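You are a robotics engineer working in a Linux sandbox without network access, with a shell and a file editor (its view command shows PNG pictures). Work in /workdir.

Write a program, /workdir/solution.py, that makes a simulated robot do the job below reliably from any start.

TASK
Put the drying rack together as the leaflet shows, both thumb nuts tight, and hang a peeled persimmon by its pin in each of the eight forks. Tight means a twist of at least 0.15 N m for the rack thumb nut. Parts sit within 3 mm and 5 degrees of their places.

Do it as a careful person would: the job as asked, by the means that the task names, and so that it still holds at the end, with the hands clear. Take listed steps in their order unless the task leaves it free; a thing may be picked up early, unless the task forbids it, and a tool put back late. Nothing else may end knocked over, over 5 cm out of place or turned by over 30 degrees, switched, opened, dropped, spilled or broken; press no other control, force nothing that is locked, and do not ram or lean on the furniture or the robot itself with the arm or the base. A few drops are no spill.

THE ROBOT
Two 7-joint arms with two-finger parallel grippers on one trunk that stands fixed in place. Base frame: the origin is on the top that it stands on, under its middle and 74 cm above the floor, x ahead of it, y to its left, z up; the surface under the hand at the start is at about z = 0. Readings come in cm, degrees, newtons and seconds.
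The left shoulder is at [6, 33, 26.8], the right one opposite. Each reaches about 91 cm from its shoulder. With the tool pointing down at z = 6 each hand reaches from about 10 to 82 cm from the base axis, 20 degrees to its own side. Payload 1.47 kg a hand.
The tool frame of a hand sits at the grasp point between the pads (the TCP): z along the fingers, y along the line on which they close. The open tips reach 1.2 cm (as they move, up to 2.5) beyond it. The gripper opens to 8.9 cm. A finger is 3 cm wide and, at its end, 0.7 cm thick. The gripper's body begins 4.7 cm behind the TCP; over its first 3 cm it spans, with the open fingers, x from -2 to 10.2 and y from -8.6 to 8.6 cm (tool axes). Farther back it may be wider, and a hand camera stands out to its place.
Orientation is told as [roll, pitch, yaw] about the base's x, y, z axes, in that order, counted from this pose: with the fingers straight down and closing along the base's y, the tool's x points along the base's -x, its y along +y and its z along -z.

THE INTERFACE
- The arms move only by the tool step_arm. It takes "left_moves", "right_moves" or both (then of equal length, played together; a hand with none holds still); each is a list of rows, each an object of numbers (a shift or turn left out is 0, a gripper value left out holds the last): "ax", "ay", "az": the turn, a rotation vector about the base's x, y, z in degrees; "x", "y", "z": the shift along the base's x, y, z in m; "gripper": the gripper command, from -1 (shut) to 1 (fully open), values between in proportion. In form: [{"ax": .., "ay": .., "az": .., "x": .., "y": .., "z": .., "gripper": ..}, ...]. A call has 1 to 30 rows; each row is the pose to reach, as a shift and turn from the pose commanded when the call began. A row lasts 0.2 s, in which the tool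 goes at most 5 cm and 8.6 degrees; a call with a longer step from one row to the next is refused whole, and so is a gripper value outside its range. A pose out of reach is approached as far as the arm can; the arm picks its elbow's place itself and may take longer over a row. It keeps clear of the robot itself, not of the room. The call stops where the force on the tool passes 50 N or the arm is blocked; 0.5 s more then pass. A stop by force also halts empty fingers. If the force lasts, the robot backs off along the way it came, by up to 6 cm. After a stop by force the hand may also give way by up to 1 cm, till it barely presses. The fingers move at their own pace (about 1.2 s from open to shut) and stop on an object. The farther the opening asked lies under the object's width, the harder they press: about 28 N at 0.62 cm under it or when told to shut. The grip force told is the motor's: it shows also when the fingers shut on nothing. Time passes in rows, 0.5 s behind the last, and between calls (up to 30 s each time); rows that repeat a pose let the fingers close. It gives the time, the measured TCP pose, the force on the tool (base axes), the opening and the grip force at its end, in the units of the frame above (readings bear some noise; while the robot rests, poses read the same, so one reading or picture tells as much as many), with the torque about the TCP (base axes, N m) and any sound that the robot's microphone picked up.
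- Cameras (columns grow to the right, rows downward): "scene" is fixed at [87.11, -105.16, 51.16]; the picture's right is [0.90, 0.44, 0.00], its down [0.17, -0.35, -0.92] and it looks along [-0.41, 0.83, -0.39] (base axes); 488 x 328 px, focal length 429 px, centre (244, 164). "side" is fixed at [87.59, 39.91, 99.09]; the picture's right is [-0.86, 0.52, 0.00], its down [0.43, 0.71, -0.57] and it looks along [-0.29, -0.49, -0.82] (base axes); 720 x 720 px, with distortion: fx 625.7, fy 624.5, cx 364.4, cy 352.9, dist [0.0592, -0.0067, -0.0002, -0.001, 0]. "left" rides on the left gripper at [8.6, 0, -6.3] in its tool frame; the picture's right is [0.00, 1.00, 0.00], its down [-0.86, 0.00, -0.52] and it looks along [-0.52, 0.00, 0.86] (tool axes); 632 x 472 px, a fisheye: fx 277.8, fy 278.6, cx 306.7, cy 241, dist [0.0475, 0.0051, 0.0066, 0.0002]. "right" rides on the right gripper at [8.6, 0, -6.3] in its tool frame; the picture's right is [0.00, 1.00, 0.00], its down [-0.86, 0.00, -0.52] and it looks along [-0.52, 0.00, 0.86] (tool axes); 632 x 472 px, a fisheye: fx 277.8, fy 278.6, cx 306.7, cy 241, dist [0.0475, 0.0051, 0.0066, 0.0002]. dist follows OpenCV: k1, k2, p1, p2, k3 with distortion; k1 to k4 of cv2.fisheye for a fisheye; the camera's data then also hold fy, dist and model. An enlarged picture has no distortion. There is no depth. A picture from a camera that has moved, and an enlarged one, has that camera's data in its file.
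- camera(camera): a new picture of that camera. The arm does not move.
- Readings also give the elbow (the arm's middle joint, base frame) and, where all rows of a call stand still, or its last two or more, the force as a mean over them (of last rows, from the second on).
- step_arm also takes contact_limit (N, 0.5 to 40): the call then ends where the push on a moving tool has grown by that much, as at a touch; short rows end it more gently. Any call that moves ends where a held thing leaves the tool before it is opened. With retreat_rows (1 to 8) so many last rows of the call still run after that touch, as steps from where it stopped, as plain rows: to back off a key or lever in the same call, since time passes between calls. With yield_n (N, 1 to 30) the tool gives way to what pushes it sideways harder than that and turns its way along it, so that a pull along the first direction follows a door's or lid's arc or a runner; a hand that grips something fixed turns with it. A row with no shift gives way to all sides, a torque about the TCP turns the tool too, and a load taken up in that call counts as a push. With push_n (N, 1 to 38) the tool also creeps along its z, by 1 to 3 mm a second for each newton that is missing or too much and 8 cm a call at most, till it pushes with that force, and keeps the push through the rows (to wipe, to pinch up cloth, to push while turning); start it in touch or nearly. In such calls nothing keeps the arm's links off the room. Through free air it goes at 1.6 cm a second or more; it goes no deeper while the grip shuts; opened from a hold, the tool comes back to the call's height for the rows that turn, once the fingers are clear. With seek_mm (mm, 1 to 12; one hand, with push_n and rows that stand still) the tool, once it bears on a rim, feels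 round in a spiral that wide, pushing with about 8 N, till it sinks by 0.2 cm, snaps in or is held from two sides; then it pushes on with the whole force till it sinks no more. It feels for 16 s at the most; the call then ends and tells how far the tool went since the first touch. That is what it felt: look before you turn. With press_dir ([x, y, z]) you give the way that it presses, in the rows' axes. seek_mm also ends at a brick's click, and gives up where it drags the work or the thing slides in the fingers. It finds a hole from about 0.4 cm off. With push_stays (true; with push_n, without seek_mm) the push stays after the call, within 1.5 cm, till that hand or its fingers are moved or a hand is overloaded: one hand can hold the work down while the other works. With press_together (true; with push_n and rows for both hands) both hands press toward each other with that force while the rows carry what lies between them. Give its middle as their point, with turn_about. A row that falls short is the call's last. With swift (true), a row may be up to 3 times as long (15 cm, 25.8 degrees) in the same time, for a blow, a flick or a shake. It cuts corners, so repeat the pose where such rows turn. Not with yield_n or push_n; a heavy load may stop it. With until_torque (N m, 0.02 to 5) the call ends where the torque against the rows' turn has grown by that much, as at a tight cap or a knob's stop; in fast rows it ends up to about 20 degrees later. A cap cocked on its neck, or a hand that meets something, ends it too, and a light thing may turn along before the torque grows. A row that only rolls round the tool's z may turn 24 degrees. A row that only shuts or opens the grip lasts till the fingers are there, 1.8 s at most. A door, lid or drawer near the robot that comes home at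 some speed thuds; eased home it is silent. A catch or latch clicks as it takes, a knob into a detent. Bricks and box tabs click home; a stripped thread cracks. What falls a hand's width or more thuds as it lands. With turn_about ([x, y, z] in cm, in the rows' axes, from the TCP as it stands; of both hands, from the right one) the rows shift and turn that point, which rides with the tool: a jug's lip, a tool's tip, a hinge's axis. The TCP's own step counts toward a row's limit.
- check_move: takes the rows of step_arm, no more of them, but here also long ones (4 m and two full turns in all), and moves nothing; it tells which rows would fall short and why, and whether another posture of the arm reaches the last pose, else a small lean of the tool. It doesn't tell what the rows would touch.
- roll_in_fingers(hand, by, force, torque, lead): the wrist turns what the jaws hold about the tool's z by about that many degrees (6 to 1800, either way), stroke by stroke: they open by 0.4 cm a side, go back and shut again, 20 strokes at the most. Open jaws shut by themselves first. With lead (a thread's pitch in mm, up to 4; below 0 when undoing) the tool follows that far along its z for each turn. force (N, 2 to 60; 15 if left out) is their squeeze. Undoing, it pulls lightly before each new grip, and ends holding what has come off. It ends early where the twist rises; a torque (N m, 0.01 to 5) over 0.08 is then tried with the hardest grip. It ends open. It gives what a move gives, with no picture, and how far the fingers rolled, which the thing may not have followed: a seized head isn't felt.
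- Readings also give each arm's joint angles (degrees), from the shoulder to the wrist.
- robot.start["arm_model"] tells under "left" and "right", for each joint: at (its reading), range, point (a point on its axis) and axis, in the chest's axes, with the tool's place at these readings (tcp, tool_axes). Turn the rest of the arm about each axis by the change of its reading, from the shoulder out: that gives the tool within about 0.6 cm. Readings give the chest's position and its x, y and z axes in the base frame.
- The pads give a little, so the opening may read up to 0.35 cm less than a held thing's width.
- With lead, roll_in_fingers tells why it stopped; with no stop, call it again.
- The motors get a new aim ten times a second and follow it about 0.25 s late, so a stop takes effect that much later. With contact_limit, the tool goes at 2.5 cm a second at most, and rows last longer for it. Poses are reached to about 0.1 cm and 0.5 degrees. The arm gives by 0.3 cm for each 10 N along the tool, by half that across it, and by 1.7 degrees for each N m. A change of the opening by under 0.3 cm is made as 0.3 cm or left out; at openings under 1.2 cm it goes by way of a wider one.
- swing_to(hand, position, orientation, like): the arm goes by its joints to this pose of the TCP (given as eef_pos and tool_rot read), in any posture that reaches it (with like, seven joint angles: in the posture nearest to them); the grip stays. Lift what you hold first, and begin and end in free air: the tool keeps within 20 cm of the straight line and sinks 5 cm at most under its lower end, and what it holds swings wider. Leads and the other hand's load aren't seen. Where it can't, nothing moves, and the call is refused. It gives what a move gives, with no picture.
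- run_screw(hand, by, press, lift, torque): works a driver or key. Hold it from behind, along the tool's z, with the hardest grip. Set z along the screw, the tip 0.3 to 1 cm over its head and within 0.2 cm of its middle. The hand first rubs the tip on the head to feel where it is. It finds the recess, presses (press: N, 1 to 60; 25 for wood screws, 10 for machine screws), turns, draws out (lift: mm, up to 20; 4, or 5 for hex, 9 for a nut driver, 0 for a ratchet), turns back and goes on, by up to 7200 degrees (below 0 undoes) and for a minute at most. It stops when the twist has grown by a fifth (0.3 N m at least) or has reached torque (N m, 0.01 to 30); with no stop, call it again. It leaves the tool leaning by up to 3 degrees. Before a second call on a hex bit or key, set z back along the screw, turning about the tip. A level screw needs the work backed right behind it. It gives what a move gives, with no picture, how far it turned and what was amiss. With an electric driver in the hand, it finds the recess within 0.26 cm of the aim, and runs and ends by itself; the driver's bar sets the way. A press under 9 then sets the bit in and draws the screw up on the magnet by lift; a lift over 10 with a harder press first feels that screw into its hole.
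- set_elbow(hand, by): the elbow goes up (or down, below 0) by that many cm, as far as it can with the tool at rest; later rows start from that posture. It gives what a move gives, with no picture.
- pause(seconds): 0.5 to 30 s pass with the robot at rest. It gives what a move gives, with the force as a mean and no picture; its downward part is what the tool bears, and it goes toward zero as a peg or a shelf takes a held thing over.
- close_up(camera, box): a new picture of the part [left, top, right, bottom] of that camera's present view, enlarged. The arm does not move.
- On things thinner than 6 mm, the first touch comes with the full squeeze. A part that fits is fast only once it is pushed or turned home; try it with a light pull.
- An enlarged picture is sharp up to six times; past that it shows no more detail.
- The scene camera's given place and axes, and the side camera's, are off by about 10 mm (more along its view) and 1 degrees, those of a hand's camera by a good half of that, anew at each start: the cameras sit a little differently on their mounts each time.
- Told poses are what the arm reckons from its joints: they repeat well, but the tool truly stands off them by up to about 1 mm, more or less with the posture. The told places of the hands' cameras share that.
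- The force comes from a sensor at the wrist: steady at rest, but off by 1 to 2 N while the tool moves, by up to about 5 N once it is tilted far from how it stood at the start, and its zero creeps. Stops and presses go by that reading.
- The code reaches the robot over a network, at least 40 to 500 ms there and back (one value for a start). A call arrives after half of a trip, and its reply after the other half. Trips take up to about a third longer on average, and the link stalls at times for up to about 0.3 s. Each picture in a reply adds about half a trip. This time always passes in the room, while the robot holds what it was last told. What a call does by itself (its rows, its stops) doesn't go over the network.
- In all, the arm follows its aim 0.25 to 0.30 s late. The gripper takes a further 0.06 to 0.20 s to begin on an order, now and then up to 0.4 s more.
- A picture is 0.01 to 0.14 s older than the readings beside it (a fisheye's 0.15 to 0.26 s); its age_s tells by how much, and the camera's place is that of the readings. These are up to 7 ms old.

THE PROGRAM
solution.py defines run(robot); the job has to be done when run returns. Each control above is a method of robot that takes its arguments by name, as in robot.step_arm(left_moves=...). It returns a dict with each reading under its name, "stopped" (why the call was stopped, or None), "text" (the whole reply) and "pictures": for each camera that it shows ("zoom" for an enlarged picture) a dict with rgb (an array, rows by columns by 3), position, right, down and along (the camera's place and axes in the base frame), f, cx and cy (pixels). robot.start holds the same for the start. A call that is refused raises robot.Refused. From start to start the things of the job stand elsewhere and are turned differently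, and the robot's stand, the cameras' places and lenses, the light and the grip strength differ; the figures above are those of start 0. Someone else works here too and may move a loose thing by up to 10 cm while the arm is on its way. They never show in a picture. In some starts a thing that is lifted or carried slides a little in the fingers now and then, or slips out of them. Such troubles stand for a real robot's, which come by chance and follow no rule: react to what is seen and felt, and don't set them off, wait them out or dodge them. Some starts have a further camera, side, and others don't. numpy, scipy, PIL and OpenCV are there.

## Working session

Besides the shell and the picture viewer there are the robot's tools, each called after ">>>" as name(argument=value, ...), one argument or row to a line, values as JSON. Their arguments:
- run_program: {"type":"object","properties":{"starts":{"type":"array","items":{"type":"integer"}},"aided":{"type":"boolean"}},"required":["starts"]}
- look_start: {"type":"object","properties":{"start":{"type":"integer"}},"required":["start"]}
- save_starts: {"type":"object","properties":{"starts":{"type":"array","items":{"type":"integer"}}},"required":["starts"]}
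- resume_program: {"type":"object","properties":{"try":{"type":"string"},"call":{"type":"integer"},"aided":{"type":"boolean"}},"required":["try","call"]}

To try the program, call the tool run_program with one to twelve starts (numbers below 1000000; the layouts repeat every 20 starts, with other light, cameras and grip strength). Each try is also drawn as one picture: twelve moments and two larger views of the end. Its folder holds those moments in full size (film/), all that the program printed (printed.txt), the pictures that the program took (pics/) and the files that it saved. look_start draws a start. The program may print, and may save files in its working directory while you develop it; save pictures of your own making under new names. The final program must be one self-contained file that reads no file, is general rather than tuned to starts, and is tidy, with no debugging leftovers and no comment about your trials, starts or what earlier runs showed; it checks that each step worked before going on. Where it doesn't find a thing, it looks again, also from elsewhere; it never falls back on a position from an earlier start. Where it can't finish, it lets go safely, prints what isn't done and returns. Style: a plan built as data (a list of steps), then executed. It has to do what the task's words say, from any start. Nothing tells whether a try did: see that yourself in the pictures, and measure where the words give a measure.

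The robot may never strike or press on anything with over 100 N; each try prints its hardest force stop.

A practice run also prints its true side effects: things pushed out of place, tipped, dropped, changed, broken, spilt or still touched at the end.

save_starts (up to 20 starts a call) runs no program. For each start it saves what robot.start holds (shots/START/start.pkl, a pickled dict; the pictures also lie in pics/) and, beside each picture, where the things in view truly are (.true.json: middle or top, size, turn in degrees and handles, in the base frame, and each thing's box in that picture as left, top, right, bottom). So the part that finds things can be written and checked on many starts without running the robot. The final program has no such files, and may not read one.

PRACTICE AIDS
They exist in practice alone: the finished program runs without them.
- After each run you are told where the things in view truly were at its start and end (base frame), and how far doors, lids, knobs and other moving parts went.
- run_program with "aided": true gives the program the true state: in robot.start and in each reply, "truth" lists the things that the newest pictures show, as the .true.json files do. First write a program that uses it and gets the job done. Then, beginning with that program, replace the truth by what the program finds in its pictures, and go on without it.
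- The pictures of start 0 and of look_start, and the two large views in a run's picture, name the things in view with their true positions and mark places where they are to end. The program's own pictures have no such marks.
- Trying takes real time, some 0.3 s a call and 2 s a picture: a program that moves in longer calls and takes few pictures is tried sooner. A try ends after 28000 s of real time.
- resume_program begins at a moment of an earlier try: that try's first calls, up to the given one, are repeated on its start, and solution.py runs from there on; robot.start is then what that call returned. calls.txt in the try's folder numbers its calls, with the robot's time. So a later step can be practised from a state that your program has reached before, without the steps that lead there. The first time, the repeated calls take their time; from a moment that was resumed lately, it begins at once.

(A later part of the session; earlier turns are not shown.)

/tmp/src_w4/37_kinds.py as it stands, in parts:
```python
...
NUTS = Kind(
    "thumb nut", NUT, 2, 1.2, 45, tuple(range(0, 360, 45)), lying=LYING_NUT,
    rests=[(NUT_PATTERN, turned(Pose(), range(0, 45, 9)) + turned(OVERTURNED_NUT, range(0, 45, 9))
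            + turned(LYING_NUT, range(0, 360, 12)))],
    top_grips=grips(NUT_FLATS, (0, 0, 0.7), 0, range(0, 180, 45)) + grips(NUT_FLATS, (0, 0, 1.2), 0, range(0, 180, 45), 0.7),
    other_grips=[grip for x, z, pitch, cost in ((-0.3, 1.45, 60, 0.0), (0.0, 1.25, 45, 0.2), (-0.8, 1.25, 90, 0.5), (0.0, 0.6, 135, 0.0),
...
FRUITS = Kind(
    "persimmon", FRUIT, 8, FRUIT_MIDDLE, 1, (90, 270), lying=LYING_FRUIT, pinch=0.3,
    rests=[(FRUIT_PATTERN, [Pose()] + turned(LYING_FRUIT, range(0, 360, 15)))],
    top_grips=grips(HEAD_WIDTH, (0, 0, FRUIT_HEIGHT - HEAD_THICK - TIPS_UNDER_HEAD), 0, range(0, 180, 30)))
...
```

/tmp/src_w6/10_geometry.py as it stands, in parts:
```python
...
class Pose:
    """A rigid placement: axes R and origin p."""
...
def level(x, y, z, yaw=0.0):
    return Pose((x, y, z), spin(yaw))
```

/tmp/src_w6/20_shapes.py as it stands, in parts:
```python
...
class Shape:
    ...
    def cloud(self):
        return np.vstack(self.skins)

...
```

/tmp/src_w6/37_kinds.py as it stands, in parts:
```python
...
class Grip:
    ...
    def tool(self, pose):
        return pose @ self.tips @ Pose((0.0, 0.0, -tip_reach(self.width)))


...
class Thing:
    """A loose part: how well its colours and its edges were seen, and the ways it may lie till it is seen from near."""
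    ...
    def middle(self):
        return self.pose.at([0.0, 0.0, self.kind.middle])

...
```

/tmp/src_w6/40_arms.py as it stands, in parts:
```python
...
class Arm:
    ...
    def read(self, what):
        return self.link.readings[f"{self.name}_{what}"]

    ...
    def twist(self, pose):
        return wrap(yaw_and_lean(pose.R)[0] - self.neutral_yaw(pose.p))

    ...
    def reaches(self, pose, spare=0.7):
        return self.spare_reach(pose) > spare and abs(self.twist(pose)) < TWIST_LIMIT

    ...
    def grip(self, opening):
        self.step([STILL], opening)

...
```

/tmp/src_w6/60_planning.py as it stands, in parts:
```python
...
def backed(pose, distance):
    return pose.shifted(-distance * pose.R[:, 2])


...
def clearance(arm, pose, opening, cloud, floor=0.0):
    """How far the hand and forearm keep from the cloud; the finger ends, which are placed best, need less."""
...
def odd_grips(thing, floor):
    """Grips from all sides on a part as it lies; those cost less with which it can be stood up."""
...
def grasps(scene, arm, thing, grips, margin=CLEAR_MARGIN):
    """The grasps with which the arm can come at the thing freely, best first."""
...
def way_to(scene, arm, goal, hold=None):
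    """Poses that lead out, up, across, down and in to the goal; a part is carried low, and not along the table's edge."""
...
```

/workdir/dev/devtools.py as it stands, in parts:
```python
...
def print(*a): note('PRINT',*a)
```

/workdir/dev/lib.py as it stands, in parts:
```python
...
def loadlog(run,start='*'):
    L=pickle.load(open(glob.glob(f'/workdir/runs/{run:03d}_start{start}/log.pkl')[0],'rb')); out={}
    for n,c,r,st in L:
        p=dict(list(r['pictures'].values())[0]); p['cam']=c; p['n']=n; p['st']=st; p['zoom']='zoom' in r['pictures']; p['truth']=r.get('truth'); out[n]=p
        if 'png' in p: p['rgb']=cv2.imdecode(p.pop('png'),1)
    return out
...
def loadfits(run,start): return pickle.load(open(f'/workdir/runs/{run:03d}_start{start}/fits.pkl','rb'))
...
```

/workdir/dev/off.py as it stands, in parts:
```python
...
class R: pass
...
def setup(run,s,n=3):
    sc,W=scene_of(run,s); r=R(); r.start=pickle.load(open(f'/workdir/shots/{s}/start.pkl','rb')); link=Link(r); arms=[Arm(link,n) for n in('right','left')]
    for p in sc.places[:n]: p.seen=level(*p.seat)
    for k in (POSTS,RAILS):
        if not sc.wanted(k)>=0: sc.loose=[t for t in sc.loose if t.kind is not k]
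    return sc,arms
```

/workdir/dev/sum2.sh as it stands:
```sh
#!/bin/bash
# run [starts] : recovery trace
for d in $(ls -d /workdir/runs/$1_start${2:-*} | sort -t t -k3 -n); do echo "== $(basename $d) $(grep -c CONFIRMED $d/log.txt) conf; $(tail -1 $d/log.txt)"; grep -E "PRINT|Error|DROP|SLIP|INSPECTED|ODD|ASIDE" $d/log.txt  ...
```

>>> run_program(
  starts=[30,33,36,38,41,44],
  aided=true,
)

```text
start 30: the program ran to its end; ended at 2367 s after 1039 calls; force stops 0; side effects: gam fruit2 was dropped, not set down; gam fruit5 was dropped, not set down; picture: runs/027_start30/film.png
truly, at the start (base frame, cm): drying rack base middle [54.6, -5.1, 2.4], turned 14.0 degrees; rack post middle [41.8, -41.8, 7.1], turned 86.0 degrees; rack post middle [42.4, -32.9, 7.1], turned 86.0 degrees; fork rail middle [52.5, 27.0, 2.3], turned -180.0 degrees; peeled persimmon middle [62.5, -47.0, 3.8], turned 86.0 degrees; peeled persimmon middle [63.0, -38.8, 3.8], turned 123.0 degrees; peeled persimmon middle [66.8, -29.3, 3.8], turned -156.0 degrees; peeled persimmon middle [53.5, -46.3, 3.8], turned -163.0 degrees; peeled persimmon middle [54.0, -38.2, 3.8], turned -126.0 degrees; peeled persimmon middle [54.6, -30.0, 3.8], turned -89.0 degrees; peeled persimmon middle [63.0, 15.0, 3.8], turned -48.0 degrees; peeled persimmon middle [54.5, 15.0, 3.8], turned -11.0 degrees; rack thumb nut middle [42.4, 13.8, 1.5], turned 30.0 degrees; rack thumb nut middle [28.2, 17.9, 1.0], turned -33.0 degrees; fork rail tray middle [52.5, 22.0, 0.8], turned 90.0 degrees; persimmon tray middle [53.0, -38.1, 1.3], turned 86.0 degrees
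truly, at the end (base frame, cm): drying rack base middle [54.6, -5.1, 2.4], turned 14.0 degrees; rack post middle [46.8, -7.0, 8.6], turned 102.0 degrees; rack post middle [62.4, -3.1, 8.6], turned -169.0 degrees; fork rail middle [54.6, -5.0, 13.3], turned -166.0 degrees; peeled persimmon middle [51.9, -10.3, 10.0], turned -148.0 degrees; peeled persimmon middle [59.5, -8.4, 10.0], turned -123.0 degrees; peeled persimmon middle [49.6, -1.6, 10.0], turned -54.0 degrees; peeled persimmon middle [44.1, -12.3, 10.0], turned 0.0 degrees; peeled persimmon middle [67.3, -6.5, 10.0], turned -10.0 degrees; peeled persimmon middle [41.8, -3.5, 10.0], turned -146.0 degrees; peeled persimmon middle [65.0, 2.2, 10.0], turned -117.0 degrees; peeled persimmon middle [57.2, 0.2, 10.0], turned -76.0 degrees; rack thumb nut middle [46.8, -7.0, 15.0], turned -82.0 degrees; rack thumb nut middle [62.4, -3.1, 15.0], turned -132.0 degrees; patchwork cloth middle [32.0, 48.3, 2.4], its own corners [[31.7, 49.5, 0.6], [35.0, 59.9, 0.6], [29.1, 44.7, 3.1], [35.2, 43.0, 1.4]], 15% lying open; flat bamboo basket middle [34.5, 49.5, 1.8], turned 90.0 degrees

start 33: the program ran to its end; ended at 4260 s after 1693 calls; force stops 0; side effects: gam fruit2 on the floor; gam fruit7 was dropped, not set down; gam fruit3 was dropped, not set down; gam fruit2 was dropped, not set down; picture: runs/027_start33/film.png
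truly, at the start (base frame, cm): drying rack base middle [52.8, -13.3, 2.4], turned 161.0 degrees; rack post middle [42.6, -47.9, 7.1], turned 92.0 degrees; rack post middle [42.2, -38.9, 7.1], turned 92.0 degrees; fork rail middle [52.8, 22.1, 2.3], turned 179.0 degrees; peeled persimmon middle [63.7, -50.9, 3.8], turned 92.0 degrees; peeled persimmon middle [63.4, -42.7, 3.8], turned 129.0 degrees; peeled persimmon middle [63.1, -34.5, 3.8], turned 166.0 degrees; peeled persimmon middle [55.8, -51.9, 3.8], turned -39.0 degrees; peeled persimmon middle [54.4, -43.0, 3.8], turned -120.0 degrees; peeled persimmon middle [54.1, -34.8, 3.8], turned -83.0 degrees; peeled persimmon middle [63.0, 9.9, 3.8], turned -49.0 degrees; peeled persimmon middle [54.5, 10.1, 3.8], turned -12.0 degrees; rack thumb nut middle [48.0, 6.1, 1.5], turned -165.0 degrees; rack thumb nut middle [28.8, 13.6, 1.0], turned -53.0 degrees; drying rack leaflet middle [23.7, -14.5, 13.3], turned 92.0 degrees; fork rail tray middle [52.7, 17.1, 0.8], turned 89.0 degrees
truly, at the end (base frame, cm): drying rack base middle [59.4, -12.3, 2.4], turned 160.0 degrees; rack post middle [52.0, -9.6, 8.6], turned -21.0 degrees; rack post middle [67.0, -14.9, 8.6], turned 69.0 degrees; fork rail middle [59.5, -12.3, 13.3], turned 161.0 degrees; peeled persimmon middle [64.8, -9.3, 10.0], turned -131.0 degrees; peeled persimmon middle [69.5, -20.4, 10.1], turned -165.0 degrees; peeled persimmon middle [111.7, -3.7, -71.9], turned 117.0 degrees; peeled persimmon middle [49.6, -4.1, 10.0], turned -19.0 degrees; peeled persimmon middle [61.8, -17.9, 10.1], turned -33.0 degrees; peeled persimmon middle [54.2, -15.4, 10.1], turned -3.0 degrees; peeled persimmon middle [57.1, -6.8, 10.0], turned -145.0 degrees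; peeled persimmon middle [72.4, -11.9, 10.0], turned 40.0 degrees; rack thumb nut middle [67.0, -14.9, 15.0], turned 154.0 degrees; rack thumb nut middle [52.0, -9.6, 15.0], turned -117.0 degrees; patchwork cloth middle [32.0, 43.3, 2.4], its own corners [[31.7, 44.5, 0.6], [35.0, 54.9, 0.6], [29.1, 39.7, 3.1], [35.2, 38.0, 1.4]], 15% lying open; flat bamboo basket middle [34.5, 44.5, 1.8], turned 90.0 degrees

start 36: the program ran to its end; ended at 2071 s after 985 calls; force stops 0; side effects: none; picture: runs/027_start36/film.png
truly, at the start (base frame, cm): drying rack base middle [54.8, -7.0, 2.4], turned 87.0 degrees; rack post middle [41.5, -42.5, 7.1], turned 90.0 degrees; rack post middle [41.5, -33.5, 7.1], turned 90.0 degrees; fork rail middle [52.5, 27.0, 2.3], turned -180.0 degrees; peeled persimmon middle [62.5, -46.2, 3.8], turned 90.0 degrees; peeled persimmon middle [62.5, -38.0, 3.8], turned 127.0 degrees; peeled persimmon middle [68.5, -21.3, 3.3], turned -50.0 degrees; peeled persimmon middle [53.5, -46.2, 3.8], turned -159.0 degrees; peeled persimmon middle [53.5, -38.0, 3.8], turned -122.0 degrees; peeled persimmon middle [53.5, -29.8, 3.8], turned -85.0 degrees; peeled persimmon middle [63.0, 15.0, 3.8], turned -48.0 degrees; peeled persimmon middle [54.5, 15.0, 3.8], turned -11.0 degrees; rack thumb nut middle [47.0, 15.0, 1.5], turned 90.0 degrees; rack thumb nut middle [26.4, 18.1, 1.0], turned -111.0 degrees; drying rack leaflet middle [23.8, -7.2, 13.3], turned 90.0 degrees; fork rail tray middle [52.5, 22.0, 0.8], turned 90.0 degrees
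truly, at the end (base frame, cm): drying rack base middle [54.8, -7.0, 2.4], turned 87.0 degrees; rack post middle [54.4, -15.0, 8.6], turned 87.0 degrees; rack post middle [55.2, 1.0, 8.6], turned 87.0 degrees; fork rail middle [54.9, -7.0, 13.3], turned 87.0 degrees; peeled persimmon middle [62.5, -46.2, 3.8], turned 90.0 degrees; peeled persimmon middle [62.5, -38.0, 3.8], turned 127.0 degrees; peeled persimmon middle [68.5, -21.3, 3.3], turned -50.0 degrees; peeled persimmon middle [53.5, -46.2, 3.8], turned -159.0 degrees; peeled persimmon middle [53.5, -38.0, 3.8], turned -122.0 degrees; peeled persimmon middle [53.5, -29.8, 3.8], turned -85.0 degrees; peeled persimmon middle [63.0, 15.0, 3.8], turned -48.0 degrees; peeled persimmon middle [54.5, 15.0, 3.8], turned -11.0 degrees; rack thumb nut middle [44.4, 15.7, 1.5], turned 8.0 degrees; rack thumb nut middle [45.6, -16.6, 1.3], turned -82.0 degrees; patchwork cloth middle [32.0, 48.3, 2.4], its own corners [[31.7, 49.5, 0.6], [35.0, 59.9, 0.6], [29.1, 44.7, 3.1], [35.2, 43.0, 1.4]], 15% lying open; flat bamboo basket middle [34.5, 49.5, 1.8], turned 90.0 degrees

start 38: the program ran to its end; ended at 4483 s after 1952 calls; force stops 0; side effects: gam fruit6 was dropped, not set down; gam rail was dropped, not set down; picture: runs/027_start38/film.png
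truly, at the start (base frame, cm): drying rack base middle [53.8, -6.1, 2.4], turned 21.0 degrees; rack post middle [41.8, -42.2, 7.1], turned 88.0 degrees; rack post middle [42.2, -33.2, 7.1], turned 88.0 degrees; fork rail middle [58.5, 27.1, 2.3], turned 177.0 degrees; peeled persimmon middle [62.7, -46.7, 3.8], turned 88.0 degrees; peeled persimmon middle [64.5, -39.0, 3.8], turned 63.0 degrees; peeled persimmon middle [63.3, -30.3, 3.8], turned 162.0 degrees; peeled persimmon middle [53.7, -46.4, 3.8], turned -161.0 degrees; peeled persimmon middle [54.0, -38.2, 3.8], turned -124.0 degrees; peeled persimmon middle [54.3, -30.0, 3.8], turned -87.0 degrees; peeled persimmon middle [63.0, 15.2, 3.8], turned -49.0 degrees; peeled persimmon middle [54.5, 15.3, 3.8], turned -12.0 degrees; rack thumb nut middle [45.7, 14.8, 1.5], turned -38.0 degrees; rack thumb nut middle [38.8, 14.6, 1.5], turned 110.0 degrees; drying rack leaflet middle [23.3, -8.9, 13.3], turned 92.0 degrees; fork rail tray middle [52.6, 22.3, 0.8], turned 89.0 degrees
truly, at the end (base frame, cm): drying rack base middle [53.8, -6.1, 2.4], turned 21.0 degrees; rack post middle [46.4, -8.9, 8.6], turned 109.0 degrees; rack post middle [61.3, -3.2, 8.6], turned -162.0 degrees; fork rail middle [53.9, -5.9, 13.3], turned -159.0 degrees; peeled persimmon middle [51.7, -11.6, 10.0], turned -145.0 degrees; peeled persimmon middle [66.8, -6.0, 10.0], turned 178.0 degrees; peeled persimmon middle [48.6, -3.1, 10.0], turned 61.0 degrees; peeled persimmon middle [41.1, -6.0, 10.0], turned 156.0 degrees; peeled persimmon middle [44.3, -14.3, 10.0], turned 43.0 degrees; peeled persimmon middle [59.2, -8.8, 10.0], turned 26.0 degrees; peeled persimmon middle [56.1, -0.2, 10.0], turned -161.0 degrees; peeled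 persimmon middle [63.5, 2.5, 10.0], turned -79.0 degrees; rack thumb nut middle [46.4, -8.9, 15.0], turned -79.0 degrees; rack thumb nut middle [61.3, -3.2, 15.0], turned -172.0 degrees; patchwork cloth middle [32.0, 48.3, 2.4], its own corners [[31.7, 49.5, 0.6], [35.0, 59.9, 0.6], [29.1, 44.7, 3.1], [35.2, 43.0, 1.4]], 15% lying open; flat bamboo basket middle [34.5, 49.5, 1.8], turned 90.0 degrees

start 41: the program ran to its end; ended at 1798 s after 774 calls; force stops 0; side effects: none; picture: runs/027_start41/film.png
truly, at the start (base frame, cm): drying rack base middle [48.2, -6.8, 2.4], turned 90.0 degrees; rack post middle [43.0, -40.5, 7.1], turned 85.0 degrees; rack post middle [43.7, -31.6, 7.1], turned 85.0 degrees; fork rail middle [52.5, 27.0, 2.3], turned -180.0 degrees; peeled persimmon middle [63.6, -46.0, 3.8], turned 85.0 degrees; peeled persimmon middle [64.3, -37.8, 3.8], turned 122.0 degrees; peeled persimmon middle [67.4, -29.3, 3.8], turned -146.0 degrees; peeled persimmon middle [54.6, -45.2, 3.8], turned -164.0 degrees; peeled persimmon middle [55.3, -37.1, 3.8], turned -127.0 degrees; peeled persimmon middle [56.0, -28.9, 3.8], turned -90.0 degrees; peeled persimmon middle [63.0, 15.0, 3.8], turned -48.0 degrees; peeled persimmon middle [54.5, 15.0, 3.8], turned -11.0 degrees; rack thumb nut middle [48.5, 15.0, 1.5], turned 86.0 degrees; rack thumb nut middle [38.4, 14.0, 1.5], turned 63.0 degrees; drying rack leaflet middle [24.0, -8.4, 13.3], turned 90.0 degrees; fork rail tray middle [52.5, 22.0, 0.8], turned 90.0 degrees
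truly, at the end (base frame, cm): drying rack base middle [48.2, -6.8, 2.4], turned 90.0 degrees; rack post middle [48.1, 1.2, 8.6], turned -93.0 degrees; rack post middle [48.2, -14.8, 8.6], turned 88.0 degrees; fork rail middle [48.1, -6.8, 13.3], turned 90.0 degrees; peeled persimmon middle [52.8, -18.7, 10.0], turned 109.0 degrees; peeled persimmon middle [52.8, -10.7, 10.0], turned 134.0 degrees; peeled persimmon middle [52.7, -2.7, 10.0], turned -151.0 degrees; peeled persimmon middle [43.7, -18.7, 10.0], turned -141.0 degrees; peeled persimmon middle [43.6, -10.7, 10.0], turned -113.0 degrees; peeled persimmon middle [43.5, -2.7, 10.0], turned -109.0 degrees; peeled persimmon middle [52.7, 5.1, 10.0], turned -39.0 degrees; peeled persimmon middle [43.5, 5.1, 10.0], turned 6.0 degrees; rack thumb nut middle [48.2, -14.8, 15.0], turned 79.0 degrees; rack thumb nut middle [48.1, 1.2, 15.0], turned 35.0 degrees; patchwork cloth middle [32.0, 48.3, 2.4], its own corners [[31.7, 49.5, 0.6], [35.0, 59.9, 0.6], [29.1, 44.7, 3.1], [35.2, 43.0, 1.4]], 15% lying open; flat bamboo basket middle [34.5, 49.5, 1.8], turned 90.0 degrees

start 44: the program ran to its end; ended at 3393 s after 1431 calls; force stops 1, the hardest at 50 N; side effects: none; picture: runs/027_start44/film.png
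truly, at the start (base frame, cm): drying rack base middle [52.8, -4.4, 2.4], turned -15.0 degrees; rack post middle [43.4, -42.9, 7.1], turned 89.0 degrees; rack post middle [43.5, -33.9, 7.1], turned 89.0 degrees; fork rail middle [52.5, 27.0, 2.3], turned -180.0 degrees; peeled persimmon middle [64.3, -46.9, 3.8], turned 89.0 degrees; peeled persimmon middle [64.5, -38.7, 3.8], turned 126.0 degrees; peeled persimmon middle [67.4, -21.4, 3.3], turned -104.0 degrees; peeled persimmon middle [55.3, -46.8, 3.8], turned -160.0 degrees; peeled persimmon middle [55.5, -38.6, 3.8], turned -123.0 degrees; peeled persimmon middle [55.6, -30.4, 3.8], turned -86.0 degrees; peeled persimmon middle [63.0, 15.0, 3.8], turned -48.0 degrees; peeled persimmon middle [54.9, 13.3, 3.8], turned 90.0 degrees; rack thumb nut middle [48.4, 11.7, 1.5], turned 43.0 degrees; rack thumb nut middle [43.0, 11.9, 1.5], turned -178.0 degrees; fork rail tray middle [52.5, 22.0, 0.8], turned 90.0 degrees; drying rack leaflet middle [23.9, -2.9, 13.3], turned 90.0 degrees
truly, at the end (base frame, cm): drying rack base middle [53.7, -5.2, 2.4], turned -16.0 degrees; rack post middle [46.0, -3.0, 8.6], turned 74.0 degrees; rack post middle [61.4, -7.4, 8.6], turned 72.0 degrees; fork rail middle [53.7, -5.2, 13.3], turned 165.0 degrees; peeled persimmon middle [64.3, -46.9, 3.8], turned 89.0 degrees; peeled persimmon middle [64.4, -38.7, 3.8], turned 126.0 degrees; peeled persimmon middle [67.4, -21.4, 3.3], turned -104.0 degrees; peeled persimmon middle [55.3, -46.8, 3.8], turned -160.0 degrees; peeled persimmon middle [55.4, -38.6, 3.8], turned -123.0 degrees; peeled persimmon middle [55.6, -30.4, 3.8], turned -86.0 degrees; peeled persimmon middle [63.5, 15.5, 3.8], turned -46.0 degrees; peeled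 persimmon middle [45.3, -18.5, 3.3], turned 48.0 degrees; rack thumb nut middle [61.4, -7.4, 15.0], turned 21.0 degrees; rack thumb nut middle [52.2, 18.3, 1.8], turned 30.0 degrees; patchwork cloth middle [32.0, 48.3, 2.4], its own corners [[31.7, 49.5, 0.6], [35.0, 59.9, 0.6], [29.1, 44.7, 3.1], [35.2, 43.0, 1.4]], 15% lying open; flat bamboo basket middle [34.5, 49.5, 1.8], turned 90.0 degrees
```

```bash
cd /workdir; W=105 dev/sum2.sh 027 36 50 | awk '{k=$0; sub(/^[0-9]+ /,"",k); if(!(seen[k]++>1)) print}' | head -40; W=105 dev/sum2.sh 027 44 90 | awk '{k=$0; sub(/^[0-9]+ /,"",k); if(!(seen[k]++>1)) print}' | head -64
```

```text
== 027_start36 3 conf; 985 real 1736 cpu 589
111 DROP rail [54.1 4.4 17.6] base [11.3 1.3 16.8]
141 INSPECTED r rail [50.3 9.4 4.3] t13 sup [0.6, 0.61, 0.58] true [50.3, 9.4, 4.3] t13
153 DROP rail [52.6 1.2 17.5] base [ 8. 2.5 16.8]
189 INSPECTED r rail [50. 8.5 9.2] t37 sup [0.54, 0.6, 0.58] true [50.0, 8.4, 9.2] t37
226 INSPECTED l nut [39.6 29.9 1.9] t90 sup [0.65, 0.68, 0.68] true [39.6, 29.7, 1.8] t90
228 ODD l w2.6 lean 30 pitch 60 cost 1.5
243 ASIDE [44.5 15.5 1.7] t0
254 ODD l w2.6 lean 30 pitch 30 cost 1.3
271 ASIDE [40. 2. 1.2] t0
285 a tight nut on the first stud: the nut has moved
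319 DROP nut [ 47.5 -10.5 17.9] base [-3.8 7.1 16.7]
346 INSPECTED r nut [ 37.1 -25.9 2. ] t179 sup [0.52, 0.59, 0.65] true [37.0, -25.9, 2.3] t180
348 ODD r w2.6 lean 30 pitch 150 cost 6.0
363 ASIDE [40. -7. 1.3] t90
377 INSPECTED r nut [40. -7. 1.4] t91 sup [0.45, 0.35, 0.66] true [40.0, -6.8, 1.3] t90
381 ODD l w2.6 lean 30 pitch 61 cost 1.2
394 DROP nut [42.8 10.1 17.1] base [17.4 13.1 16.2]
425 INSPECTED r nut [39.6 6.8 1.2] t1 sup [0.38, 0.49, 0.64] true [39.6, 6.8, 1.0] t0
437 DROP nut [ 54.4 -15. 17.9] base [-8. -0. 16.7]
463 a tight nut on the first stud: the nut doesn't sit in the first stud
487 INSPECTED r nut [ 45.4 -16.6 1.5] t63 sup [0.6, 0.62, 0.57] true [45.6, -16.6, 1.3] t63
504 ODD none 0.55
513 INSPECTED r nut [ 45.4 -16.6 1.4] t63 sup [0.59, 0.61, 0.59] true [45.6, -16.6, 1.3] t63
530 ODD none -0.45
530 a tight nut on the first stud: there is no way to take the nut as it lies
555 INSPECTED r nut [ 45.4 -16.6 1.4] t63 sup [0.6, 0.6, 0.54] true [45.6, -16.6, 1.3] t63
572 ODD none 0.55
581 INSPECTED r nut [ 45.4 -16.6 1.5] t63 sup [0.59, 0.59, 0.57] true [45.6, -16.6, 1.3] t63
598 ODD none -0.45
598 a tight nut on the first stud: there is no way to take the nut as it lies
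622 INSPECTED r nut [ 45.4 -16.6 1.4] t63 sup [0.6, 0.62, 0.57] true [45.6, -16.6, 1.3] t63
648 INSPECTED r nut [ 45.4 -16.6 1.5] t63 sup [0.59, 0.6, 0.56] true [45.6, -16.6, 1.3] t63
692 INSPECTED r nut [ 45.4 -16.6 1.4] t63 sup [0.59, 0.62, 0.58] true [45.6, -16.6, 1.3] t63
718 INSPECTED r nut [ 45.4 -16.6 1.5] t63 sup [0.58, 0.59, 0.56] true [45.6, -16.6, 1.3] t63
762 INSPECTED r nut [ 45.4 -16.6 1.4] t63 sup [0.6, 0.61, 0.58] true [45.6, -16.6, 1.3] t63
788 INSPECTED r nut [ 45.4 -16.5 1.4] t63 sup [0.59, 0.59, 0.63] true [45.6, -16.6, 1.3] t63
829 INSPECTED r nut [ 45.4 -16.6 1.4] t63 sup [0.6, 0.61, 0.58] true [45.6, -16.6, 1.3] t63
855 INSPECTED r nut [ 45.4 -16.6 1.5] t63 sup [0.59, 0.62, 0.53] true [45.6, -16.6, 1.3] t63
== 027_start44 5 conf; 1431 real 1966 cpu 423
62 DROP post [ 47.6 -33.8 14.9] base [-2.5 29.7 9.5]
87 INSPECTED r post [ 48.4 -34.1 1.5] t90 sup [0.56, 0.57, 0.41] true [49.2, -33.0, 1.5] t90
89 ODD r w2.0 lean 15 pitch 75 cost 6.0
96 SLIP [[42.96, 45.96, 34.94], [49.58, -32.44, 5.56]]
96 a post at the first socket: the right hand was stopped: the held thing left the tool
124 INSPECTED r post [ 48.3 -34.1 1.5] t90 sup [0.56, 0.56, 0.43] true [49.2, -33.0, 1.5] t90
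126 ODD r w2.0 lean 15 pitch 75 cost 5.9
141 ASIDE [ 49. -19. 1.] t90
152 INSPECTED r post [ 49. -19. 1.] t90 sup [0.51, 0.56, 0.5] true [47.8, -18.3, 1.0] t90
156 ODD l w2.0 lean 30 pitch 60 cost 0.6
171 ASIDE [ 46. -16. 1.] t90
183 INSPECTED r post [ 46.2 -16. 1.1] t90 sup [0.51, 0.54, 0.45] true [45.0, -15.3, 1.0] t90
187 ODD l w2.0 lean 30 pitch 60 cost 0.6
202 ASIDE [ 46. -16. 1.] t90
215 INSPECTED r post [ 46.2 -16.1 1.1] t90 sup [0.5, 0.54, 0.45] true [45.0, -15.4, 1.0] t90
219 ODD l w2.0 lean 30 pitch 60 cost 1.3
246 INSPECTED r post [ 46.2 -16.1 1. ] t90 sup [0.52, 0.55, 0.44] true [45.0, -15.5, 1.0] t90
250 ODD l w2.0 lean 30 pitch 60 cost 1.3
278 INSPECTED r post [ 46.2 -16.1 1. ] t90 sup [0.51, 0.54, 0.43] true [45.1, -15.4, 1.0] t90
310 INSPECTED r post [ 46.2 -16.1 1. ] t90 sup [0.51, 0.53, 0.44] true [45.0, -15.4, 1.0] t90
345 INSPECTED r post [ 46. -16. 1.] t90 sup [0.5, 0.55, 0.43] true [44.8, -15.3, 1.0] t90
376 INSPECTED r post [ 46.2 -16. 1.1] t90 sup [0.51, 0.5, 0.42] true [45.1, -15.3, 1.0] t90
408 INSPECTED r post [ 46.1 -16. 1.1] t90 sup [0.52, 0.53, 0.44] true [45.0, -15.3, 1.0] t90
427 a post at the first socket: the post doesn't come to lie well
456 INSPECTED r post [ 46.2 -15.9 1. ] t90 sup [0.51, 0.54, 0.43] true [45.1, -15.3, 1.0] t90
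467 a post at the first socket: the fingers met something at the post
494 INSPECTED r post [ 46.2 -15.9 1. ] t90 sup [0.51, 0.54, 0.45] true [45.1, -15.3, 1.0] t90
496 ODD r w2.0 lean 30 pitch 60 cost 2.4
511 ASIDE [ 44.5 -16. 5.2] t0
725 DROP nut [45.1 -2.3 18. ] base [ 8. -0. 16.7]
748 a tight nut on the second stud: the nut doesn't sit in the second stud
774 INSPECTED l nut [51.8 7.4 1.4] t47 sup [0.53, 0.61, 0.68] true [51.9, 7.6, 1.2] t47
774 ODD none 0.55
778 ODD l w1.6 lean 0 pitch 0 cost 0.0
792 ASIDE [47.5 15.5 3. ] t19
800 INSPECTED l nut [51.8 7.4 1.4] t48 sup [0.53, 0.68, 0.61] true [51.9, 7.6, 1.2] t47
806 ODD r w2.6 lean 15 pitch 63 cost 6.5
822 ASIDE [ 49. -19. 1.3] t90
832 INSPECTED r nut [ 49.1 -19. 1.3] t90 sup [0.49, 0.57, 0.61] true [49.3, -18.8, 1.3] t90
835 ODD l w2.6 lean 30 pitch 60 cost 2.0
853 ASIDE [44.5 21.5 1.7] t0
874 DROP nut [45.1 -0.3 18. ] base [ 8.6 -1.9 16.8]
902 INSPECTED l nut [45.5 7.4 1.4] t90 sup [0.62, 0.59, 0.68] true [45.7, 7.6, 1.3] t90
902 ODD none 0.55
909 ODD r w1.6 lean 0 pitch 0 cost 0.0
925 ASIDE [ 44.5 -19. 2.5] t19
936 INSPECTED l nut [45.6 7.4 1.4] t90 sup [0.61, 0.59, 0.7] true [45.7, 7.6, 1.3] t90
940 ODD r w2.6 lean 30 pitch 120 cost 7.5
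949 a tight nut on the second stud: the fingers didn't close on the nut
974 INSPECTED l nut [45.2 7. 1.3] t90 sup [0.63, 0.63, 0.69] true [45.2, 7.2, 1.3] t90
978 ODD r w2.6 lean 30 pitch 120 cost 6.5
985 a tight nut on the second stud: the fingers met something at the nut
1010 INSPECTED l nut [45.2 7. 1.3] t90 sup [0.62, 0.62, 0.7] true [45.2, 7.2, 1.3] t90
1016 ODD r w2.6 lean 30 pitch 120 cost 8.0
1023 a tight nut on the second stud: the fingers met something at the nut
1047 INSPECTED l nut [45.2 7. 1.4] t90 sup [0.62, 0.62, 0.7] true [45.2, 7.2, 1.3] t90
1050 ODD l w2.6 lean 60 pitch 150 cost 7.8
1055 a tight nut on the second stud: the nut has moved
1081 INSPECTED l nut [45.2 7. 1.3] t90 sup [0.62, 0.62, 0.7] true [45.2, 7.2, 1.3] t90
1085 ODD r w2.6 lean 30 pitch 120 cost 9.2
1100 ASIDE [44.5 15.5 1.8] t90
1111 INSPECTED l nut [44.4 15.6 1.9] t90 sup [0.52, 0.67, 0.64] true [44.3, 15.8, 1.8] t90
1113 ODD l w2.6 lean 30 pitch 60 cost 2.9
```

```bash
cd /workdir; awk '$1>=488 && $1<=504' runs/027_start36/log.txt | grep check_move | cut -c1-230 | awk '{k=$0; sub(/^[0-9]+ /,"",k); if(!(seen[k]++)) print}' | head -5; echo; awk '$1>=183 && $1<=204' runs/027_start44/log.txt | grep -v locate| cut -c1-210; awk '$1>=1113' runs/027_start44/log.txt | grep -E "PRINT|ODD|ASIDE|INSP|force on the tool pass|passed|N \|" | cut -c1-170| awk '{k=$0; sub(/^[0-9]+ /,"",k); if(!(seen[k]++)) print}' | head -24; grep -E "MOVED.*base" runs/027_start{33,44}/log.txt
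```

```text
489    [check_move] left hand would fall short: row 7, 8, 9 (row 7: the arm would meet the robot's body; short by 0.8 cm and 32.0 degrees; another posture of the arm reaches the last pose)
491    [check_move] left hand would fall short: row 7, 8, 9 (row 7: the arm would meet the robot's body; short by 0.8 cm and 31.0 degrees; another posture of the arm reaches the last pose)
499    [check_move] left hand would fall short: row 8, 9, 10 (row 8: the arm would meet the robot's body; short by 0.7 cm and 29.0 degrees; another posture of the arm reaches the last pose)

183 recognise post [ 46. -16.   1.] sc1.00 -> [ 46.2 -16.    1.1] t90 sup 0.52
183 INSPECTED r post [ 46.2 -16.    1.1] t90 sup [0.51, 0.54, 0.45] true [45.0, -15.3, 1.0] t90
186    [check_move] every row is in reach
187    [check_move] every row is in reach
187 ODD l w2.0 lean 30 pitch 60 cost 0.6 tips [0.05 0.   6.5 ] open 4.0
191 settled post [ 50.51 -18.74   1.05] y-92.3 t91.7 sup [0.55]
195 took post open 4.0 l [43.78, -14.75, 4.94] [4.0, 31.1, 151.9] F [-0.2, 0.3, 0.0] T [-0.02, 0.01, -0.02] o 1.99 g 27.6 q [46, 31, 2, 115, -67, 8, 83]
196    [check_move] every row is in reach
198 in hand post change [ 0.03  0.   -0.08  0.17 -0.11 -0.85] o 1.99 g 27.9
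200    [step_arm] stopped in row 9 (left hand): the force on the tool (touch)
202 ASIDE [ 46. -16.   1.] t90
1113 ODD l w2.6 lean 30 pitch 60 cost 2.9 tips [-0.09  0.    1.3 ] open 4.6
1116    [step_arm] stops so far: 1, the hardest at 50 N | stopped in row 8 (left hand): the force on the tool passed its limit at 50 N (the readings are from after the st
1116 TROUBLE the left hand was stopped: stopped in row 8 (left hand): the force on the tool passed its limit at 50 N (the readings are from after the stop); the commanded
1116 PRINT a tight thumb nut on the second stud: the left hand was stopped: stopped in row 8 (left hand): the force on the tool passed its limit at 50 N (the readings are
1145 INSPECTED l thumb nut [44.4 15.6  1.9] t90 sup [0.51, 0.67, 0.65] true [44.3, 15.8, 1.8] t90
1147 ODD l w2.6 lean 0 pitch 90 cost 4.1 tips [0.8  0.   1.25] open 4.6
1161    [step_arm] stops so far: 1, the hardest at 50 N | stopped in row 9 (left hand): the force on the tool (touch)
1163 ASIDE [55.  12.5  1.8] t90
1173 INSPECTED l thumb nut [55.  12.6  1.9] t90 sup [0.55, 0.61, 0.64] true [55.1, 12.3, 1.8] t90
1181 ODD l w2.6 lean 60 pitch 30 cost 2.3 tips [ 0.13 -0.14  1.34] open 4.6
1185 PRINT a tight thumb nut on the second stud: the thumb nut has moved
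1214 INSPECTED l thumb nut [55.  12.5  1.9] t90 sup [0.55, 0.62, 0.64] true [55.1, 12.3, 1.8] t90
1223 ODD l w2.6 lean 60 pitch 30 cost 3.8 tips [-0.19  0.    1.34] open 4.6
1256 INSPECTED l thumb nut [55.  12.6  1.9] t90 sup [0.56, 0.62, 0.63] true [55.1, 12.3, 1.8] t90
1264 ODD r w2.6 lean 30 pitch 60 cost 1.7 tips [-0.09  0.    1.3 ] open 4.6
1278    [step_arm] stops so far: 1, the hardest at 50 N | stopped in row 10 (right hand): the force on the tool (touch)
1280 ASIDE [61.  21.5  1.7] t0
1302 PRINT a tight thumb nut on the second stud: injected
1325 PRINT a tight thumb nut on the second stud: the thumb nut doesn't sit in the second stud
1347 INSPECTED l thumb nut [68.4  2.8  1.4] t47 sup [0.54, 0.6, 0.65] true [68.2, 2.9, 1.2] t47
1347 ODD none 0.55
1356 INSPECTED l thumb nut [68.4  2.9  1.4] t47 sup [0.53, 0.6, 0.65] true [68.2, 2.9, 1.2] t47
1358 ODD l w2.6 lean 15 pitch 62 cost 8.8 tips [-0.08  0.    0.45] open 4.6
1374 ASIDE [52.  18.5  1.8] t90
runs/027_start33/log.txt:99 MOVED drying rack base [ 59.3 -12.4   2.4] yaw 161.0 tilt 0 6.6
runs/027_start44/log.txt:1120 MOVED drying rack base [53.7 -5.2  2.4] yaw -16.0 tilt 0 1.2
```

```bash
cd /workdir; awk '$1>=1111 && $1<=1120' runs/027_start44/log.txt | cut -c1-420; sed -n '/^ *111[2-7] /p' runs/027_start44/calls.txt; cat > /tmp/t6.py <<'E'
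exec(open('/workdir/dev/off.py').read())
L=loadlog(27,44)
for n in L:
    if 1108<n<1125: st=L[n]['st']; print(n,L[n]['cam'],st['left_eef_pos'],st['left_tool_rot'],st['left_joint angles'],st['right_eef_pos'])
E
python3 /tmp/t6.py
```

```text
1111 locate nut [43.84 16.65  1.85] y-50.8 t89.7 sup 0.63 moved [-0.06  0.11  0.05]
1111 recognise thumb nut [44.5 15.5  1.8] sc1.00 -> [44.4 15.6  1.9] t90 sup 0.63
1111 INSPECTED l thumb nut [44.4 15.6  1.9] t90 sup [0.52, 0.67, 0.64] true [44.3, 15.8, 1.8] t90
1112    [check_move] every row is in reach
1113    [check_move] every row is in reach
1113 ODD l w2.6 lean 30 pitch 60 cost 2.9 tips [-0.09  0.    1.3 ] open 4.6
1116    [step_arm] stops so far: 1, the hardest at 50 N | stopped in row 8 (left hand): the force on the tool passed its limit at 50 N (the readings are from after the stop); the commanded pose is now the measured one
1116 TROUBLE the left hand was stopped: stopped in row 8 (left hand): the force on the tool passed its limit at 50 N (the readings are from after the stop); the commanded pose is now the measured one
1116 PRINT a tight thumb nut on the second stud: the left hand was stopped: stopped in row 8 (left hand): the force on the tool passed its limit at 50 N (the readings are from after the stop); the commanded pose is now the measured one
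1117    [step_arm] stops so far: 1, the hardest at 50 N
1118    [step_arm] stops so far: 1, the hardest at 50 N
1119    [step_arm] stops so far: 1, the hardest at 50 N
1120 MOVED drying rack base [53.7 -5.2  2.4] yaw -16.0 tilt 0 1.2
1120 MOVED rack post [46.  -3.   8.6] yaw 74.0 tilt 0 1.1
1120 MOVED rack post [61.4 -7.4  8.6] yaw 72.0 tilt 0 1.3
1120 MOVED fork rail [53.7 -5.2 13.3] yaw 165.0 tilt 0 1.1
1120 MOVED rack thumb nut [61.4 -7.4 15. ] yaw 21.0 tilt 0 1.3
1112 2655.4 s check_move
1113 2655.7 s check_move
1114 2657.2 s step_arm
1115 2662.4 s step_arm
1116 2664.7 s step_arm
1117 2667.2 s step_arm
1111 left [44.44, 15.75, 11.13] [0.0, -0.2, 36.0] [35.0, 1.0, -10.7, 136.9, 0.1, 42.0, -119.9] [42.97, -46.0, 34.98]
1120 left [46.13, 39.98, 32.03] [0.2, -1.1, -130.1] [22.3, -15.5, -28.5, 115.6, -6.5, 78.8, 46.0] [42.97, -46.0, 34.98]
1122 left [46.13, 18.0, 32.06] [0.2, -1.0, -130.0] [30.7, -10.0, -9.8, 112.3, -0.7, 77.7, 71.2] [42.97, -46.01, 34.97]
1124 left [46.16, -4.02, 32.02] [-0.2, -1.2, -129.9] [40.5, 13.7, 2.0, 84.6, 0.7, 81.8, 92.4] [42.96, -46.02, 34.97]
```

```bash
cd /workdir; cat > /tmp/t6.py <<'E'
exec(open('/workdir/dev/off.py').read().replace("shots/{s}/","shots/{s%20}/"))
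sc,arms=setup(27,44,4); sc.loose=[t for t in sc.loose if t.kind is FRUITS and t.middle[1]<0]+[Thing(FRUITS,level(63.5,15.5,0.5))]; arm=arms[1]
f=[f for f in loadfits(27,44) if f[0]==1111][-1]; th=Thing(NUTS,Pose(f[2],f[3])); sc.loose.append(th)
L=loadlog(27,44); st=L[1111]['st']; arm.link.readings={**arm.link.readings,**st,'left_opening':4.6}; arm.aim=arm.pose
G=list(itertools.islice(grasps(sc,arm,th,list(odd_grips(th,0.5))),3)); cloud=sc.cloud(None,1.6)
for g in G[:2]:
    print(g.cost,g.grip.tips.p,g.tool.R[:,2],g.tool.R[:,0],arm.twist(g.tool))
    W=way_to(sc,arm,backed(g.tool,g.standoff)); print(len(W))
    print([(i+1,tuple(p.p.round(0).astype(int).tolist()),round(float(clearance(arm,p,4.6,cloud)),1)) for i,p in enumerate(W) if i>18])
print(sc.base.p,sc.base.yaw)
E
python3 /tmp/t6.py
```

```text
4.059172321242394 [ 0.8   -0.     1.246] [ 0.001  0.    -1.   ] [ 0.494 -0.869  0.   ] -35.98782888551676
24
[(20, (44, 16, 16), 8.1), (21, (44, 16, 14), 6.4), (22, (44, 16, 11), 4.7), (23, (44, 16, 9), 3.5), (24, (44, 16, 7), 2.6)]
4.080605410616513 [0.748 0.    1.453] [ 0.129 -0.225 -0.966] [ 0.477 -0.84   0.259] -36.34471455458771
26
[(20, (44, 17, 21), 17.5), (21, (44, 17, 18), 15.9), (22, (44, 17, 16), 9.1), (23, (44, 17, 14), 8.8), (24, (44, 17, 11), 7.2), (25, (44, 17, 9), 4.4), (26, (44, 17, 7), 2.6)]
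[52.765 -4.388  0.003] 165.10825735378305
```

```bash
cd /workdir; cat >> /tmp/t6.py <<'E'
print('---'); G=[g for g in odd_grips(th,0.5) if g.rest_tilt<1]
for grip in G:
    t=grip.tool(th.pose); print(grip.tips.p,round(grip.cost,1),t.R[:,2],t.R[:,0],arm.reaches(t),round(arm.twist(t)),[round(float(clearance(arm,backed(t,d),4.6,sc.cloud(th,0.75),0.5)),2) for d in (0,1.5,3)])
g=min((x for x in G if arm.reaches(x.tool(th.pose))),key=lambda x:x.cost); W=way_to(sc,arm,backed(g.tool(th.pose),2.8))
print([(i+1,tuple(p.p.round(0).astype(int).tolist()),round(float(clearance(arm,p,4.6,cloud)),1)) for i,p in enumerate(W) if i>18])
E
python3 /tmp/t6.py | sed -n '/---/,$p' | cut -c1-600
```

```text
---
[-0.086  0.     1.3  ] 0.9 [-0.247  0.435 -0.866] [ 0.428 -0.753 -0.5  ] True -35 [0.99, 1.05, 0.06]
[0.292 0.    1.948] 1.3 [-0.247  0.435 -0.866] [ 0.428 -0.753 -0.5  ] True -34 [0.64, 1.05, 0.06]
[0.073 0.    1.038] 0.5 [-0.349  0.615 -0.707] [ 0.35  -0.614 -0.707] True -35 [-1.0, -1.0, -1.81]
[-0.07  -0.     1.321] 0.9 [-0.349  0.615 -0.707] [ 0.35  -0.614 -0.707] True -35 [-1.0, -1.0, -1.91]
[-0.164  0.     1.337] 0.9 [-0.428  0.753 -0.5  ] [-0.248  0.434  0.866] True 146 [-3.72, -4.02, -3.82]
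[-0.503  0.     0.618] 0.9 [-0.428  0.753 -0.5  ] [-0.248  0.434  0.866] True 145 [-3.52, -3.63, -3.51]
[-0.701  0.     0.965] 1.3 [-0.428  0.753 -0.5  ] [-0.248  0.434  0.866] True 145 [-3.63, -3.63, -3.47]
[-0.164  0.     1.337] 0.9 [-0.428  0.753 -0.5  ] [ 0.248 -0.434 -0.866] True -34 [-1.0, -1.0, -1.0]
[-0.503  0.     0.618] 0.9 [-0.428  0.753 -0.5  ] [ 0.248 -0.434 -0.866] True -35 [-1.0, -1.0, -1.0]
[-0.701  0.     0.965] 1.3 [-0.428  0.753 -0.5  ] [ 0.248 -0.434 -0.866] True -35 [-1.0, -1.0, -1.0]
[-0.522  0.     0.286] 0.4 [-0.477  0.84  -0.259] [-0.129  0.225  0.966] True 145 [-1.0, -1.0, -1.0]
[-0.649  0.     0.769] 0.9 [-0.477  0.84  -0.259] [-0.129  0.225  0.966] True 146 [-1.0, -1.0, -1.0]
[-0.751  0.     1.156] 1.3 [-0.477  0.84  -0.259] [-0.129  0.225  0.966] True 146 [-1.0, -1.0, -1.0]
[-0.522  0.     0.286] 0.4 [-0.477  0.84  -0.259] [ 0.129 -0.225 -0.966] True -35 [-1.0, -1.0, -1.0]
[-0.649  0.     0.769] 0.9 [-0.477  0.84  -0.259] [ 0.129 -0.225 -0.966] True -34 [-1.0, -1.0, -1.0]
[-0.751  0.     1.156] 1.3 [-0.477  0.84  -0.259] [ 0.129 -0.225 -0.966] True -34 [-1.0, -1.0, -1.0]Traceback (most recent call last):
  File "/tmp/t6.py", line 14, in <module>
    g=min((x for x in G if arm.reaches(x.tool(th.pose))),key=lambda x:x.cost); W=way_to(sc,arm,backed(g.tool(th.pose),2.8))
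                                                                                 ~~~~~~^^^^^^^^^^^^^^^^^^^^^^^^^^^^^^^^^^^^
  File "/workdir/src/60_planning.py", line 186, in way_to
    raise Trouble(f"there is no free way for the {arm.name} hand")
Trouble: there is no free way for the left hand
```

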